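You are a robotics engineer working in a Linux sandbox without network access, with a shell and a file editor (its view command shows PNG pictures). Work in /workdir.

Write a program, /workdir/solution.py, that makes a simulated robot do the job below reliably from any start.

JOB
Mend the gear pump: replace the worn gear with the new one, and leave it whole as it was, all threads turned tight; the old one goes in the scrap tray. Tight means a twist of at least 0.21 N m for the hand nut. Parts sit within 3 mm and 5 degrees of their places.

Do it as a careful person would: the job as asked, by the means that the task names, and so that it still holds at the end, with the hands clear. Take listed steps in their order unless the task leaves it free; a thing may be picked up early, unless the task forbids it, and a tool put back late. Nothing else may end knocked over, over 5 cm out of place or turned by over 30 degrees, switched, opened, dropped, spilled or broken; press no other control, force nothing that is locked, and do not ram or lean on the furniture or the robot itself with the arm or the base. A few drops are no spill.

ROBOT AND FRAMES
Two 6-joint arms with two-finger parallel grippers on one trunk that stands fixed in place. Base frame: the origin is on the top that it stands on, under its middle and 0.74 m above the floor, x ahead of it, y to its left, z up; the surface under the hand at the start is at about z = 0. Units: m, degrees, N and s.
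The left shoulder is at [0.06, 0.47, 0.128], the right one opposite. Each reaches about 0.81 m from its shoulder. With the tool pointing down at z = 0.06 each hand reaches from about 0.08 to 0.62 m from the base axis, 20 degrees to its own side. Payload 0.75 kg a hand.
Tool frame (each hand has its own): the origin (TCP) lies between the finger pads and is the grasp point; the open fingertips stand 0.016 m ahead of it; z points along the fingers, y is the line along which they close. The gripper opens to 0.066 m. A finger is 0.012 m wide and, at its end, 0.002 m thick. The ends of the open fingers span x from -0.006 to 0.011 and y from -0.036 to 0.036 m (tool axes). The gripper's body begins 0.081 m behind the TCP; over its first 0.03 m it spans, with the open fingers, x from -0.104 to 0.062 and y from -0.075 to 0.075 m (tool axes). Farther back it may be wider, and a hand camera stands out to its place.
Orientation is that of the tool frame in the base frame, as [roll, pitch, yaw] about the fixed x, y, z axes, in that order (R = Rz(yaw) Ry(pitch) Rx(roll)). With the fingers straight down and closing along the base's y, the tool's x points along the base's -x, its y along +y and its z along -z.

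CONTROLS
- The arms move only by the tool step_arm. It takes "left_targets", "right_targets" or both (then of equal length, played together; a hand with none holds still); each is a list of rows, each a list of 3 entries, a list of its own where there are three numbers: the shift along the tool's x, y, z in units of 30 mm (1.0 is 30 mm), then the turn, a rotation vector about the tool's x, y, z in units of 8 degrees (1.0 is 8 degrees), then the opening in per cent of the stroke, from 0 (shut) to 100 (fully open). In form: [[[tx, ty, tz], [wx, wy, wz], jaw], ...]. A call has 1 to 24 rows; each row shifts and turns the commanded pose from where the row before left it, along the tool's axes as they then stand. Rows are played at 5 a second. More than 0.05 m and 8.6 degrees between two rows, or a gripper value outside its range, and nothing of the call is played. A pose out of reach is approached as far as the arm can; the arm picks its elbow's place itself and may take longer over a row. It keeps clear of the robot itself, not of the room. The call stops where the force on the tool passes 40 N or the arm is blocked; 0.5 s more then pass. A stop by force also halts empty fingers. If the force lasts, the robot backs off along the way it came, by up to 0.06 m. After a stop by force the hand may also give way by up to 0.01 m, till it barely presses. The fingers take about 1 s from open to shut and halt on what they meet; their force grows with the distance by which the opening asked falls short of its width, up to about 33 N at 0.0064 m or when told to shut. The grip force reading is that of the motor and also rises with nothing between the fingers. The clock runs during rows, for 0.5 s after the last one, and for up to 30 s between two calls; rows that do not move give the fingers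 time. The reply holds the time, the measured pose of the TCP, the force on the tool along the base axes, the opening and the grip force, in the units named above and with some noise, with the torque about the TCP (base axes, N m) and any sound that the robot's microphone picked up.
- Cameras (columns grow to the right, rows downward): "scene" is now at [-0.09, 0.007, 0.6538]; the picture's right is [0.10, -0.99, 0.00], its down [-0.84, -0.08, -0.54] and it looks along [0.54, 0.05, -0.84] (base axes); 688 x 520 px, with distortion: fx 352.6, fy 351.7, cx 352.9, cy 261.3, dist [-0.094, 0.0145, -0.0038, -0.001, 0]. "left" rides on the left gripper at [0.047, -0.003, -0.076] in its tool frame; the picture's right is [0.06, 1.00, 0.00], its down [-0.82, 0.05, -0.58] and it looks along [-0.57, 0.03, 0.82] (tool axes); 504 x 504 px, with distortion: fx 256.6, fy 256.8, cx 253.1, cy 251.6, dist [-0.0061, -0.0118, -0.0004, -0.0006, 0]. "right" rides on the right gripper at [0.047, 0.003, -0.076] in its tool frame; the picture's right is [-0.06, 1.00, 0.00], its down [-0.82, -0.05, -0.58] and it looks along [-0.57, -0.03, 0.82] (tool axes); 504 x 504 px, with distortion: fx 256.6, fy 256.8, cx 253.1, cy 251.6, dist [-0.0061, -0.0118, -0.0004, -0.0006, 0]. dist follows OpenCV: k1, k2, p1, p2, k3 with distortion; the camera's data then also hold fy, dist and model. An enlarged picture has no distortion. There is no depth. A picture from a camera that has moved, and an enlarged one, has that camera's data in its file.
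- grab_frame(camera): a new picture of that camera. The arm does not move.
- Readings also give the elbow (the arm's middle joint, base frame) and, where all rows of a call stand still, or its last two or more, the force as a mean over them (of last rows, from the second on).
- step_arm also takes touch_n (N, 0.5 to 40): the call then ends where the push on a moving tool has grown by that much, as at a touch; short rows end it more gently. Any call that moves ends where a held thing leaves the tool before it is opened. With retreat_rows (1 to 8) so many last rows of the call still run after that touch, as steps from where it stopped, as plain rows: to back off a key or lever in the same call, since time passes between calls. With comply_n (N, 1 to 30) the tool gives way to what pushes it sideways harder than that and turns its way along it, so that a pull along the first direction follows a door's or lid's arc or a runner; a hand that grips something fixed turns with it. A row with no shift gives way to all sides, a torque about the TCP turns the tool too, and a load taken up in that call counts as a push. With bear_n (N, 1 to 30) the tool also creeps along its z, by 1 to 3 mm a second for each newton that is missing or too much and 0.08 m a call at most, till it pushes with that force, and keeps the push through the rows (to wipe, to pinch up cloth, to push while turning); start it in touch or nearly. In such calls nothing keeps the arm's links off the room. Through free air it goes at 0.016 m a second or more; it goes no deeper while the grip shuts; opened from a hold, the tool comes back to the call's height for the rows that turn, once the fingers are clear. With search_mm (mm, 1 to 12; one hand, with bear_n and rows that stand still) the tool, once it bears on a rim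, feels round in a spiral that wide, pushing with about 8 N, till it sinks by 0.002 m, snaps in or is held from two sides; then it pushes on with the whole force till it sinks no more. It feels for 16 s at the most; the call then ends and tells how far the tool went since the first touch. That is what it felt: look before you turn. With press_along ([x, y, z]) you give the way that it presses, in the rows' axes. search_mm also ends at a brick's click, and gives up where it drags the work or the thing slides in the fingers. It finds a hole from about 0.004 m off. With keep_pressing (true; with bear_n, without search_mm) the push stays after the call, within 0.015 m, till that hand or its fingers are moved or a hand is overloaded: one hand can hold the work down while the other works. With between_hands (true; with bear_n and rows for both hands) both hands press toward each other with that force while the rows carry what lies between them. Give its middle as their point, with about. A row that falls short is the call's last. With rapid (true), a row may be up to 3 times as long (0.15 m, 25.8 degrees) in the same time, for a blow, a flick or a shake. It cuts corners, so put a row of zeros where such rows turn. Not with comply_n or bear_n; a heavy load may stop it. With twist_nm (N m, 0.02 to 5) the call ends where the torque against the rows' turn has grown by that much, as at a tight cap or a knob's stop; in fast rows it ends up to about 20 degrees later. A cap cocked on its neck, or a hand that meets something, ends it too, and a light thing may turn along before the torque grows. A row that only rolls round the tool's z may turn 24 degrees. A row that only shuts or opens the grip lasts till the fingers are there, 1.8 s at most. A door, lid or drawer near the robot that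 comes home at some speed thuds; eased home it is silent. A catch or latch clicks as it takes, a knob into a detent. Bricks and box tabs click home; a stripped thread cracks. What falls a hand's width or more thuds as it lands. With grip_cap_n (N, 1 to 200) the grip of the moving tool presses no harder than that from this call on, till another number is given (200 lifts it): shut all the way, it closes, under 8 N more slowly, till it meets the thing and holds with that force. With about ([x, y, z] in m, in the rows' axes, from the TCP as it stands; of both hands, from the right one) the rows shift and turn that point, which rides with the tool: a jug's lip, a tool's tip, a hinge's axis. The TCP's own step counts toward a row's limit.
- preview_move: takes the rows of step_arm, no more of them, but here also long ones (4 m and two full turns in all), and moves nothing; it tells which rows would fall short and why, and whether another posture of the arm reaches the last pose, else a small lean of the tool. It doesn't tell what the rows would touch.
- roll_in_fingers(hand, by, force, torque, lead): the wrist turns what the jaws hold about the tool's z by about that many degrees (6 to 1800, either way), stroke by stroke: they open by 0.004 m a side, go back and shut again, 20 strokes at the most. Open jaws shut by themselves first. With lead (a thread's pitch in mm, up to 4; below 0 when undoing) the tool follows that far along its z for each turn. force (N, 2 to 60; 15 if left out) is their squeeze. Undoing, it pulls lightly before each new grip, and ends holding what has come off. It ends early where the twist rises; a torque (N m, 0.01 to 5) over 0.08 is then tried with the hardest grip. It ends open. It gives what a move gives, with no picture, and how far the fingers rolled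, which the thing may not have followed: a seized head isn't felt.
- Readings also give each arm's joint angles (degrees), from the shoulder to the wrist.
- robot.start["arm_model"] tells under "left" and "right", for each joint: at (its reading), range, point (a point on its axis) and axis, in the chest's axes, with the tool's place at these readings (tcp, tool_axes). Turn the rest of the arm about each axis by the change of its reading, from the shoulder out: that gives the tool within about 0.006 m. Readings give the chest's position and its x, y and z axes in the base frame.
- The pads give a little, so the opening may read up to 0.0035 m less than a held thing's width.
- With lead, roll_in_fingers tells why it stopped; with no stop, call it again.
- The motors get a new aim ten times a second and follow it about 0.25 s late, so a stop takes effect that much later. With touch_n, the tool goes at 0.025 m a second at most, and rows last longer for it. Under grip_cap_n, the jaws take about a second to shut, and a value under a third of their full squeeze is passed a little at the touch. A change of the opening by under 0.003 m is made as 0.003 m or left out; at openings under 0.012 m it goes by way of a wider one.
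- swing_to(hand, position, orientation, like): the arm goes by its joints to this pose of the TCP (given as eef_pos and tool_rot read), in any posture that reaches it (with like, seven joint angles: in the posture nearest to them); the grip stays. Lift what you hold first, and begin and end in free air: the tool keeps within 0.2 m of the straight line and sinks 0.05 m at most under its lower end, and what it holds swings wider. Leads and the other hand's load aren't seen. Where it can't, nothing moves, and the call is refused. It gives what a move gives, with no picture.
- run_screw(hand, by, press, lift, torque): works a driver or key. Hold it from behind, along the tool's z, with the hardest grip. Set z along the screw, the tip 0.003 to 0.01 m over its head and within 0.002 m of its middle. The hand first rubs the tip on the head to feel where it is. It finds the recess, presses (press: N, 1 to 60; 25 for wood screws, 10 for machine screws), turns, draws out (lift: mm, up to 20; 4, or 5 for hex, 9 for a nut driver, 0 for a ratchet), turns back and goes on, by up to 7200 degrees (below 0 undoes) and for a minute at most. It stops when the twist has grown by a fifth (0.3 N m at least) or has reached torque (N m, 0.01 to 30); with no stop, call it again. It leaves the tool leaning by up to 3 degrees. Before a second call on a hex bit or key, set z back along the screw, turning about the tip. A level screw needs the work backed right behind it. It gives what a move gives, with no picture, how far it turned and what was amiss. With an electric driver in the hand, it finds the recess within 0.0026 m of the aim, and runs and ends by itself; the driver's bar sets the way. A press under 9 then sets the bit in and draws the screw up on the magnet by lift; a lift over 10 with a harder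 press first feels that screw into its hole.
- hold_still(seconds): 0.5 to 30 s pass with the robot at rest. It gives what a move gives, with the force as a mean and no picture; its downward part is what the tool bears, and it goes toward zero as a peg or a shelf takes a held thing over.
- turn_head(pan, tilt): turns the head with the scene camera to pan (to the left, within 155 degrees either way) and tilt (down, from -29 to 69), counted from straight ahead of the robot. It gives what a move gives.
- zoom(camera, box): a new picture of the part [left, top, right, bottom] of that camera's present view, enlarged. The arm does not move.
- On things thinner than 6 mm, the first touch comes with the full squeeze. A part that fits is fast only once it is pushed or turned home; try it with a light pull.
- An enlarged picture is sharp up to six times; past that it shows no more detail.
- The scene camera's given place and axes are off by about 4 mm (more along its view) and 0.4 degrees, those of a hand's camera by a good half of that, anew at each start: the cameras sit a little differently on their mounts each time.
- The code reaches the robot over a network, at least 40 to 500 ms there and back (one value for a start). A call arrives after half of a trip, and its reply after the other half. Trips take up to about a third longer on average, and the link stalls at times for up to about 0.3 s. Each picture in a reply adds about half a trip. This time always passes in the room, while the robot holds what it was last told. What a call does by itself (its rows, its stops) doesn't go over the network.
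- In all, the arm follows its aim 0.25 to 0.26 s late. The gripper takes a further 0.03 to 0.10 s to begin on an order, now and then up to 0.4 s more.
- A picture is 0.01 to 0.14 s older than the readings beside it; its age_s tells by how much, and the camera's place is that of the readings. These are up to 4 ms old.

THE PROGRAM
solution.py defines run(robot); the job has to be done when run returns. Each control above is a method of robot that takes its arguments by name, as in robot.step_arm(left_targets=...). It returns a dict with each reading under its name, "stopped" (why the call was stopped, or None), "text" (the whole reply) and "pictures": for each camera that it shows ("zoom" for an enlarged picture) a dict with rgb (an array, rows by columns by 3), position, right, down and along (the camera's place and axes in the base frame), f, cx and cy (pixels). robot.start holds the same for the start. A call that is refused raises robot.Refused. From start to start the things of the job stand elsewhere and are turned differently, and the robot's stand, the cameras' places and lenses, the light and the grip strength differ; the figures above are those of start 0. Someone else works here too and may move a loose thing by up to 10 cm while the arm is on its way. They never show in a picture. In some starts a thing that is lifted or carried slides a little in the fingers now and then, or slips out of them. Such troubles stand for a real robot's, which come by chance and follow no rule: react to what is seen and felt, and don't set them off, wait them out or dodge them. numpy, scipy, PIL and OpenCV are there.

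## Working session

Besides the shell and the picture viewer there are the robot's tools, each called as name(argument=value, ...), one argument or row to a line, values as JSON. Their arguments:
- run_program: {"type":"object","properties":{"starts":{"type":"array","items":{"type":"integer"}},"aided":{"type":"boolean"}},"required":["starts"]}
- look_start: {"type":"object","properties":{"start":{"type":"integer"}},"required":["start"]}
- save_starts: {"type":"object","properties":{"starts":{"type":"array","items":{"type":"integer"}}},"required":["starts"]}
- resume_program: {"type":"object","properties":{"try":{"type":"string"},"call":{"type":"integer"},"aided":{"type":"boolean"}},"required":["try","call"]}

Start 0 reads:
t: 0.0
left_eef_pos: [0.3062, 0.4228, 0.2768]
left_tool_rot: [179.8, -0.4, 179.9]
left_contact_force: [-0.4, -0.1, 0.3]
left_moment: [0.03, 0.01, 0.04]
left_opening: 0.0659
left_grasp_force: 0.1
left_joint angles: [10.9, -19.6, 0.0, 100.8, -0.1, 99.2, 10.8]
left_elbow: [0.0161, 0.478, 0.4312]
right_eef_pos: [0.3004, -0.4701, 0.3261]
right_tool_rot: [-179.9, -0.5, 179.9]
right_contact_force: [0.3, -0.6, -1.0]
right_moment: [0.05, -0.04, -0.01]
right_opening: 0.0659
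right_grasp_force: 0.1
right_joint angles: [0.1, -19.2, 0.0, 90.8, -0.1, 109.0, 0.0]
right_elbow: [0.0179, -0.4699, 0.4311]
chest position: [0.0, 0.0001, 0.1281]
chest axes: [[1.0, 0.0, 0.0], [0.0, 1.0, 0.0], [0.0, 0.0, 1.0]]
head pan, tilt: [5.7, 57.2]
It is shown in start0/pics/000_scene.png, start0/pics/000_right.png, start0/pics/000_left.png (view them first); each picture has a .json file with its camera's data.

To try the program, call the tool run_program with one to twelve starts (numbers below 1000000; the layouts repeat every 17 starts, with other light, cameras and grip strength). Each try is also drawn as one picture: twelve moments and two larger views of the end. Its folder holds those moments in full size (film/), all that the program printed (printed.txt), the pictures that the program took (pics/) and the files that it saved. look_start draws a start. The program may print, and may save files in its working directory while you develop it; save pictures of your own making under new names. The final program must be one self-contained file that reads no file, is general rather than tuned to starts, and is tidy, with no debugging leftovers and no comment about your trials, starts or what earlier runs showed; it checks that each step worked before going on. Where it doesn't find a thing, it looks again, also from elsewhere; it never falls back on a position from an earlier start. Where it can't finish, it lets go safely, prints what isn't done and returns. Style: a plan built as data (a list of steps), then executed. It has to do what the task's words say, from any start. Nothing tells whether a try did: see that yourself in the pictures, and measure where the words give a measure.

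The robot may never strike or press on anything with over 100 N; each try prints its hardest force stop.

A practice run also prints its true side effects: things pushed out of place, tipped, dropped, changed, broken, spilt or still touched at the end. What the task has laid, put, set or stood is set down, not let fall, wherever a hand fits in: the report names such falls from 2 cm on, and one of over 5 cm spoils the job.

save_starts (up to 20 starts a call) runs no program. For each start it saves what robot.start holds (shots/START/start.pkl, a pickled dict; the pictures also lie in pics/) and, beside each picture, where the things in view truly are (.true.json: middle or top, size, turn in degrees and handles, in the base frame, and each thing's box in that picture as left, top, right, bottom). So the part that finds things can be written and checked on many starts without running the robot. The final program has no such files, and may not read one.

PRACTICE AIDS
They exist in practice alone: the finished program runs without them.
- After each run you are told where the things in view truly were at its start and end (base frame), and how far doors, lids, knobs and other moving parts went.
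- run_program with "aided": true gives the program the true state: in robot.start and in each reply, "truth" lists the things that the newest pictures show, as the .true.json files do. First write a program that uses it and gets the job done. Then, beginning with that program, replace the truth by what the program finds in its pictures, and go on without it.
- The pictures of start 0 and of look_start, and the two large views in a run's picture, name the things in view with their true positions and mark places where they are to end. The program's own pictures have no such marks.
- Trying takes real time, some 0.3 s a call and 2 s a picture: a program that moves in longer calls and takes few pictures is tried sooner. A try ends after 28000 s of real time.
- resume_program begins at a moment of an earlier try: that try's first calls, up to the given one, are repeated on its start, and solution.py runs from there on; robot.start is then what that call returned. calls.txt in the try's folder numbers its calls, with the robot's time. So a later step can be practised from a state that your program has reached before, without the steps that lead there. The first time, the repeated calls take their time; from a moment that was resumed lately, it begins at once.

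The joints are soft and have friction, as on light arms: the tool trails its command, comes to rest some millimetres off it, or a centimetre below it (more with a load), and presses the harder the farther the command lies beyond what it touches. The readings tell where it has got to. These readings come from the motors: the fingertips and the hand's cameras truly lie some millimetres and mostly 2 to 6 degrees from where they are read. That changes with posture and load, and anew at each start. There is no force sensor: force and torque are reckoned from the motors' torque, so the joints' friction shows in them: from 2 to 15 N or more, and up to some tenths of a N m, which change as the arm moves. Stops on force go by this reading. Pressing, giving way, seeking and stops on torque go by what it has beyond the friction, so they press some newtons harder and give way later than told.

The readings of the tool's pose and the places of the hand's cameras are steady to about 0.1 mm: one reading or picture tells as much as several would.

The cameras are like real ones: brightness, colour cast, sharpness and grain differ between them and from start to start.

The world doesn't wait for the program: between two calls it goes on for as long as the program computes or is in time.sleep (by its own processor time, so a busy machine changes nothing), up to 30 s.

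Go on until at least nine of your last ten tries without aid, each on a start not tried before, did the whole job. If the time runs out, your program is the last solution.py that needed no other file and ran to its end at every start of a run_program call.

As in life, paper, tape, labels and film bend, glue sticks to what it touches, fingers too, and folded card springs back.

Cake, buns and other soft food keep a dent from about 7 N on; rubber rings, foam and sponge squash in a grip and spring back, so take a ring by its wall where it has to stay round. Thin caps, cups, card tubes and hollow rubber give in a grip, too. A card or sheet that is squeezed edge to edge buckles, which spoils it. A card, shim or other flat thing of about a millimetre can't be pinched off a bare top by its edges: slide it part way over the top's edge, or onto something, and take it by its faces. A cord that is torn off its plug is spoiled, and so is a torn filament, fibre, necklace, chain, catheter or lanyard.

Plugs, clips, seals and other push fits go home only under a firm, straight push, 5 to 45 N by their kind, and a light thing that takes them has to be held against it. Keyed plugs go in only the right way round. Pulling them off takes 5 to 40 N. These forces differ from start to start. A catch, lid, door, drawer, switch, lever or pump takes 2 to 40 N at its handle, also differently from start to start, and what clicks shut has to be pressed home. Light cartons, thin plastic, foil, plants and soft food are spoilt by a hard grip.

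```bash
cd /workdir && ls -laR . | head -50 && cat start0/pics/*.json; nproc; free -g; python3 -c "import cv2, scipy, numpy; print(cv2.__version__, scipy.__version__, numpy.__version__)"
```

```text
.:
total 16
drwxr-xr-x  4 agent agent 4096 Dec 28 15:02 .
drwxr-xr-x 22 root  root  4096 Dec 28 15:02 ..
drwxr-xr-x  2 agent agent 4096 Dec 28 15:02 pics
drwxr-xr-x  3 agent agent 4096 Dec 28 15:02 start0

./pics:
total 8
drwxr-xr-x 2 agent agent 4096 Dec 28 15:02 .
drwxr-xr-x 4 agent agent 4096 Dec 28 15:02 ..

./start0:
total 12
drwxr-xr-x 3 agent agent 4096 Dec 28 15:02 .
drwxr-xr-x 4 agent agent 4096 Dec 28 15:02 ..
drwxr-xr-x 2 agent agent 4096 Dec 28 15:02 pics

./start0/pics:
total 1204
drwxr-xr-x 2 agent agent   4096 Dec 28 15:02 .
drwxr-xr-x 3 agent agent   4096 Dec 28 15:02 ..
-rw-r--r-- 1 agent agent    279 Jan  1  1970 000_left.json
-rw-r--r-- 1 agent agent 320048 Jan  1  1970 000_left.png
-rw-r--r-- 1 agent agent    280 Jan  1  1970 000_right.json
-rw-r--r-- 1 agent agent 350553 Jan  1  1970 000_right.png
-rw-r--r-- 1 agent agent    272 Jan  1  1970 000_scene.json
-rw-r--r-- 1 agent agent 533509 Jan  1  1970 000_scene.png
{"position": [0.2602, 0.4204, 0.3527], "right": [-0.0596, 0.9983, 0.0044], "down": [0.8198, 0.0465, 0.5707], "along": [0.5695, 0.0376, -0.8212], "f": 256.6, "cx": 253.1, "cy": 251.6, "fy": 256.8, "dist": [-0.0061, -0.0118, -0.0004, -0.0006, 0], "model": "radial", "age_s": 0.017}{"position": [0.2534, -0.4676, 0.402], "right": [0.0599, 0.9983, -0.0017], "down": [0.8209, -0.0482, 0.5691], "along": [0.568, -0.0354, -0.8223], "f": 256.6, "cx": 253.1, "cy": 251.6, "fy": 256.8, "dist": [-0.0061, -0.0118, -0.0004, -0.0006, 0], "model": "radial", "age_s": 0.028}{"position": [-0.09, 0.007, 0.6538], "right": [0.0999, -0.995, 0.0], "down": [-0.8365, -0.084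, -0.5415], "along": [0.5388, 0.0541, -0.8407], "f": 352.6, "cx": 352.9, "cy": 261.3, "fy": 351.7, "dist": [-0.094, 0.0145, -0.0038, -0.001, 0], "model": "radial", "age_s": 0.036}2
               total        used        free      shared  buff/cache   available
Mem:               3           0           3           0           0           3
Swap:              0           0           0
4.12.0 1.16.1 2.3.5
```

View /workdir/start0/pics/000_scene.png

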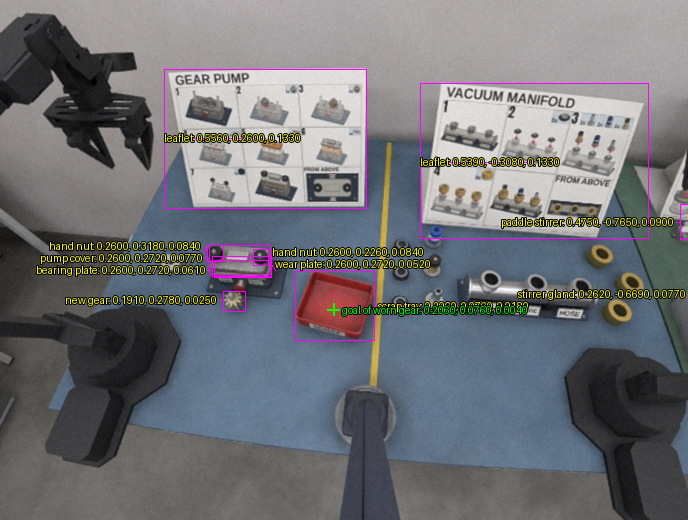

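View /workdir/start0/pics/000_right.png

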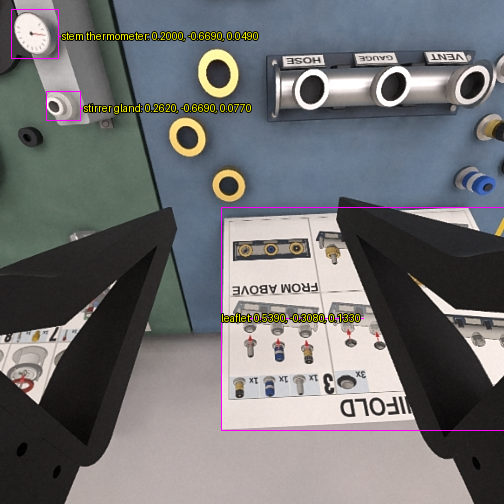

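View /workdir/start0/pics/000_left.png

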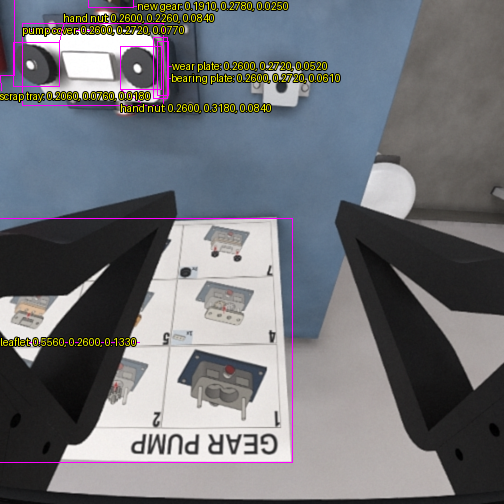

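save_starts(
  starts=[0,1,2,3,4,5,6,7,8,9,10,11,12,13,14,15,16],
)

```text
shots/0: start.pkl, pics/000_scene.true.json, pics/000_right.true.json, pics/000_left.true.json
shots/1: start.pkl, pics/000_scene.true.json, pics/000_right.true.json, pics/000_left.true.json
shots/2: start.pkl, pics/000_scene.true.json, pics/000_right.true.json, pics/000_left.true.json
shots/3: start.pkl, pics/000_scene.true.json, pics/000_right.true.json, pics/000_left.true.json
shots/4: start.pkl, pics/000_scene.true.json, pics/000_right.true.json, pics/000_left.true.json
shots/5: start.pkl, pics/000_scene.true.json, pics/000_right.true.json, pics/000_left.true.json
shots/6: start.pkl, pics/000_scene.true.json, pics/000_right.true.json, pics/000_left.true.json
shots/7: start.pkl, pics/000_scene.true.json, pics/000_right.true.json, pics/000_left.true.json
shots/8: start.pkl, pics/000_scene.true.json, pics/000_right.true.json, pics/000_left.true.json
shots/9: start.pkl, pics/000_scene.true.json, pics/000_right.true.json, pics/000_left.true.json
shots/10: start.pkl, pics/000_scene.true.json, pics/000_right.true.json, pics/000_left.true.json
shots/11: start.pkl, pics/000_scene.true.json, pics/000_right.true.json, pics/000_left.true.json
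shots/12: start.pkl, pics/000_scene.true.json, pics/000_right.true.json, pics/000_left.true.json
shots/13: start.pkl, pics/000_scene.true.json, pics/000_right.true.json, pics/000_left.true.json
shots/14: start.pkl, pics/000_scene.true.json, pics/000_right.true.json, pics/000_left.true.json
shots/15: start.pkl, pics/000_scene.true.json, pics/000_right.true.json, pics/000_left.true.json
shots/16: start.pkl, pics/000_scene.true.json, pics/000_right.true.json, pics/000_left.true.json
```

```bash
cd /workdir && ls shots/0 shots/0/pics; cat shots/0/pics/000_scene.true.json; echo; cat shots/0/pics/000_left.true.json; echo; python3 -c "
import pickle
d=pickle.load(open('shots/0/start.pkl','rb'))
for k,v in d.items():
    if k=='pictures':
        for c,p in v.items(): print(c,{a:(b if a!='rgb' else b.shape) for a,b in p.items()})
    else: print(k,repr(v))
"
```

```text
shots/0:
pics
start.pkl

shots/0/pics:
000_left.json
000_left.png
000_left.true.json
000_right.json
000_right.png
000_right.true.json
000_scene.json
000_scene.png
000_scene.true.json
{"time_s": 0.0, "things": [{"name": "new gear", "centre": [0.191, 0.278, 0.025], "size": [0.036, 0.034, 0.05], "yaw": -36.0, "tilt": 0, "foot_top_z": [0.0, 0.05], "box": [223, 291, 245, 311]}, {"name": "wear plate", "centre": [0.26, 0.272, 0.052], "size": [0.114, 0.048, 0.008], "yaw": -90.0, "tilt": 0, "foot_top_z": [0.048, 0.056], "box": [214, 260, 271, 277]}, {"name": "bearing plate", "centre": [0.26, 0.272, 0.061], "size": [0.114, 0.051, 0.01], "yaw": -90.0, "tilt": 0, "foot_top_z": [0.056, 0.066], "box": [212, 256, 271, 276]}, {"name": "pump cover", "centre": [0.26, 0.272, 0.077], "size": [0.114, 0.054, 0.021], "yaw": -90.0, "tilt": 0, "foot_top_z": [0.066, 0.087], "box": [209, 245, 270, 274]}, {"name": "hand nut", "centre": [0.26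, 0.318, 0.084], "size": [0.03, 0.03, 0.017], "yaw": -90.0, "tilt": 0, "foot_top_z": [0.075, 0.092], "box": [207, 245, 223, 261]}, {"name": "hand nut", "centre": [0.26, 0.226, 0.084], "size": [0.03, 0.03, 0.017], "yaw": -90.0, "tilt": 0, "foot_top_z": [0.075, 0.092], "box": [253, 249, 268, 265]}, {"name": "scrap tray", "top": [0.206, 0.076, 0.004], "size": [0.124, 0.104], "yaw": -100.0}, {"name": "stirrer gland", "centre": [0.262, -0.669, 0.077], "size": [0.026, 0.026, 0.046], "yaw": -90.0, "tilt": 0, "foot_top_z": [0.054, 0.1], "box": [702, 285, 718, 301]}, {"name": "stem thermometer", "centre": [0.2, -0.669, 0.049], "size": [0.034, 0.034, 0.09], "yaw": -90.0, "tilt": 0, "foot_top_z": [0.004, 0.094]}, {"name": "leaflet", "centre": [0.556, 0.26, 0.133], "size": [0.42, 0.193, 0.265], "yaw": -84.0, "tilt": 0, "foot_top_z": [0.0, 0.265], "box": [164, 69, 366, 208]}, {"name": "leaflet", "centre": [0.539, -0.308, 0.133], "size": [0.42, 0.193, 0.265], "yaw": -90.0, "tilt": 0, "foot_top_z": [0.0, 0.265], "box": [420, 83, 648, 238]}, {"name": "paddle stirrer", "centre": [0.475, -0.765, 0.09], "size": [0.051, 0.051, 0.18], "yaw": -90.0, "tilt": 0, "foot_top_z": [0.0, 0.18], "box": [680, 204, 719, 239]}, {"name": "scrap tray", "centre": [0.206, 0.076, 0.018], "size": [0.13, 0.11, 0.035], "yaw": -100.0, "tilt": 0, "foot_top_z": [0.0, 0.035], "box": [295, 271, 374, 340]}]}
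{"time_s": 0.0, "things": [{"name": "new gear", "centre": [0.191, 0.278, 0.025], "size": [0.036, 0.034, 0.05], "yaw": -36.0, "tilt": 0, "foot_top_z": [0.0, 0.05], "box": [88, -17, 133, 7]}, {"name": "wear plate", "centre": [0.26, 0.272, 0.052], "size": [0.114, 0.048, 0.008], "yaw": -90.0, "tilt": 0, "foot_top_z": [0.048, 0.056], "box": [157, 41, 168, 95]}, {"name": "bearing plate", "centre": [0.26, 0.272, 0.061], "size": [0.114, 0.051, 0.01], "yaw": -90.0, "tilt": 0, "foot_top_z": [0.056, 0.066], "box": [153, 37, 167, 98]}, {"name": "pump cover", "centre": [0.26, 0.272, 0.077], "size": [0.114, 0.054, 0.021], "yaw": -90.0, "tilt": 0, "foot_top_z": [0.066, 0.087], "box": [22, 23, 163, 105]}, {"name": "hand nut", "centre": [0.26, 0.318, 0.084], "size": [0.03, 0.03, 0.017], "yaw": -90.0, "tilt": 0, "foot_top_z": [0.075, 0.092], "box": [120, 46, 161, 89]}, {"name": "hand nut", "centre": [0.26, 0.226, 0.084], "size": [0.03, 0.03, 0.017], "yaw": -90.0, "tilt": 0, "foot_top_z": [0.075, 0.092], "box": [13, 42, 59, 86]}, {"name": "scrap tray", "top": [0.206, 0.076, 0.004], "size": [0.124, 0.104], "yaw": -100.0}, {"name": "stirrer gland", "centre": [0.262, -0.669, 0.077], "size": [0.026, 0.026, 0.046], "yaw": -90.0, "tilt": 0, "foot_top_z": [0.054, 0.1]}, {"name": "stem thermometer", "centre": [0.2, -0.669, 0.049], "size": [0.034, 0.034, 0.09], "yaw": -90.0, "tilt": 0, "foot_top_z": [0.004, 0.094]}, {"name": "leaflet", "centre": [0.556, 0.26, 0.133], "size": [0.42, 0.193, 0.265], "yaw": -84.0, "tilt": 0, "foot_top_z": [0.0, 0.265], "box": [-11, 218, 292, 462]}, {"name": "leaflet", "centre": [0.539, -0.308, 0.133], "size": [0.42, 0.193, 0.265], "yaw": -90.0, "tilt": 0, "foot_top_z": [0.0, 0.265]}, {"name": "paddle stirrer", "centre": [0.475, -0.765, 0.09], "size": [0.051, 0.051, 0.18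], "yaw": -90.0, "tilt": 0, "foot_top_z": [0.0, 0.18]}, {"name": "scrap tray", "centre": [0.206, 0.076, 0.018], "size": [0.13, 0.11, 0.035], "yaw": -100.0, "tilt": 0, "foot_top_z": [0.0, 0.035], "box": [-12, -1, 14, 75]}]}
stopped None
text 't: 0.0\nleft_eef_pos: [0.3062, 0.4228, 0.2768]\nleft_tool_rot: [179.8, -0.4, 179.9]\nleft_contact_force: [-0.4, -0.1, 0.3]\nleft_moment: [0.03, 0.01, 0.04]\nleft_opening: 0.0659\nleft_grasp_force: 0.1\nleft_joint angles: [10.9, -19.6, 0.0, 100.8, -0.1, 99.2, 10.8]\nleft_elbow: [0.0161, 0.478, 0.4312]\nright_eef_pos: [0.3004, -0.4701, 0.3261]\nright_tool_rot: [-179.9, -0.5, 179.9]\nright_contact_force: [0.3, -0.6, -1.0]\nright_moment: [0.05, -0.04, -0.01]\nright_opening: 0.0659\nright_grasp_force: 0.1\nright_joint angles: [0.1, -19.2, 0.0, 90.8, -0.1, 109.0, 0.0]\nright_elbow: [0.0179, -0.4699, 0.4311]\nchest position: [0.0, 0.0001, 0.1281]\nchest axes: [[1.0, 0.0, 0.0], [0.0, 1.0, 0.0], [0.0, 0.0, 1.0]]\nhead pan, tilt: [5.7, 57.2]'
t 0.0
left_eef_pos [0.3062, 0.4228, 0.2768]
left_tool_rot [179.8, -0.4, 179.9]
left_contact_force [-0.4, -0.1, 0.3]
left_moment [0.03, 0.01, 0.04]
left_opening 0.0659
left_grasp_force 0.1
left_joint angles [10.9, -19.6, 0.0, 100.8, -0.1, 99.2, 10.8]
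left_elbow [0.0161, 0.478, 0.4312]
right_eef_pos [0.3004, -0.4701, 0.3261]
right_tool_rot [-179.9, -0.5, 179.9]
right_contact_force [0.3, -0.6, -1.0]
right_moment [0.05, -0.04, -0.01]
right_opening 0.0659
right_grasp_force 0.1
right_joint angles [0.1, -19.2, 0.0, 90.8, -0.1, 109.0, 0.0]
right_elbow [0.0179, -0.4699, 0.4311]
chest position [0.0, 0.0001, 0.1281]
chest axes [[1.0, 0.0, 0.0], [0.0, 1.0, 0.0], [0.0, 0.0, 1.0]]
head pan, tilt [5.7, 57.2]
scene {'position': array([-0.09  ,  0.007 ,  0.6538]), 'right': array([ 0.0999, -0.995 ,  0.    ]), 'down': array([-0.8365, -0.084 , -0.5415]), 'along': array([ 0.5388,  0.0541, -0.8407]), 'f': 352.6, 'cx': 352.9, 'cy': 261.3, 'fy': 351.7, 'dist': array([-0.094 ,  0.0145, -0.0038, -0.001 ,  0.    ]), 'model': 'radial', 'age_s': 0.036, 'rgb': (520, 688, 3)}
right {'position': array([ 0.2534, -0.4676,  0.402 ]), 'right': array([ 0.0599,  0.9983, -0.0017]), 'down': array([ 0.8209, -0.0482,  0.5691]), 'along': array([ 0.568 , -0.0354, -0.8223]), 'f': 256.6, 'cx': 253.1, 'cy': 251.6, 'fy': 256.8, 'dist': array([-0.0061, -0.0118, -0.0004, -0.0006,  0.    ]), 'model': 'radial', 'age_s': 0.028, 'rgb': (504, 504, 3)}
left {'position': array([0.2602, 0.4204, 0.3527]), 'right': array([-0.0596,  0.9983,  0.0044]), 'down': array([0.8198, 0.0465, 0.5707]), 'along': array([ 0.5695,  0.0376, -0.8212]), 'f': 256.6, 'cx': 253.1, 'cy': 251.6, 'fy': 256.8, 'dist': array([-0.0061, -0.0118, -0.0004, -0.0006,  0.    ]), 'model': 'radial', 'age_s': 0.017, 'rgb': (504, 504, 3)}
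arm_model {'left': {'at': [10.93, -19.6, 0.01, 100.8, -0.07, 99.21, 10.82], 'range': [[-175.0, 175.0], [-104.0, 70.0], [0.0, 0.0], [2.0, 178.0], [-175.0, 175.0], [-105.0, 126.0], [-175.0, 175.0]], 'point': [[0.06, 0.47, -0.048], [0.06, 0.47, 0.0], [0.06, 0.47, 0.0], [0.0163, 0.4784, 0.3026], [0.2103, 0.441, 0.3332], [0.3074, 0.4222, 0.3485], [0.3067, 0.4225, 0.2438]], 'axis': [[0.0, 0.0, -1.0], [0.1897, 0.9818, 0.0], [0.0, 0.0, 0.0], [0.1897, 0.9818, 0.0], [-0.9703, 0.1874, -0.1529], [0.1895, 0.9819, 0.0013], [0.0069, -0.0026, 1.0]], 'slides': [False, False, False, False, False, False, False], 'tcp': [0.3061, 0.4227, 0.1488], 'tool_axes': [[-1.0, 0.0009, 0.0061], [0.0009, 1.0, 0.0026], [-0.0061, 0.0026, -1.0]]}, 'right': {'at': [0.06, -19.21, 0.0, 90.75, -0.14, 108.96, 0.02], 'range': [[-175.0, 175.0], [-104.0, 70.0], [0.0, 0.0], [2.0, 178.0], [-175.0, 175.0], [-105.0, 126.0], [-175.0, 175.0]], 'point': [[0.06, -0.47, -0.048], [0.06, -0.47, 0.0], [0.06, -0.47, 0.0], [0.0175, -0.47, 0.3029], [0.2072, -0.4699, 0.3662], [0.3021, -0.4698, 0.3979], [0.3012, -0.47, 0.2932]], 'axis': [[0.0, 0.0, 1.0], [-0.001, 1.0, 0.0], [0.0, 0.0, 0.0], [-0.001, 1.0, 0.0], [0.9486, 0.001, 0.3166], [-0.0002, 1.0, -0.0023], [-0.0087, -0.0023, -1.0]], 'slides': [False, False, False, False, False, False, False], 'tcp': [0.3004, -0.4702, 0.1982], 'tool_axes': [[-1.0, 0.0009, 0.0079], [0.0009, 1.0, -0.0023], [-0.0079, -0.0023, -1.0]]}}
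```

```bash
cd /workdir && mkdir -p work && python3 -c "
import cv2,numpy as np
for n,(a,b) in enumerate([(0,6),(6,12),(12,18)]):
    ims=[]
    for i in range(a,b):
        im=cv2.imread(f'shots/{min(i,16)}/pics/000_scene.png'); cv2.putText(im,str(i),(10,30),0,1,(0,255,255),2); ims.append(im)
    cv2.imwrite(f'work/m{n}.png',np.vstack([np.hstack(ims[:3]),np.hstack(ims[3:])]))
"
```

```text
(no output)
```

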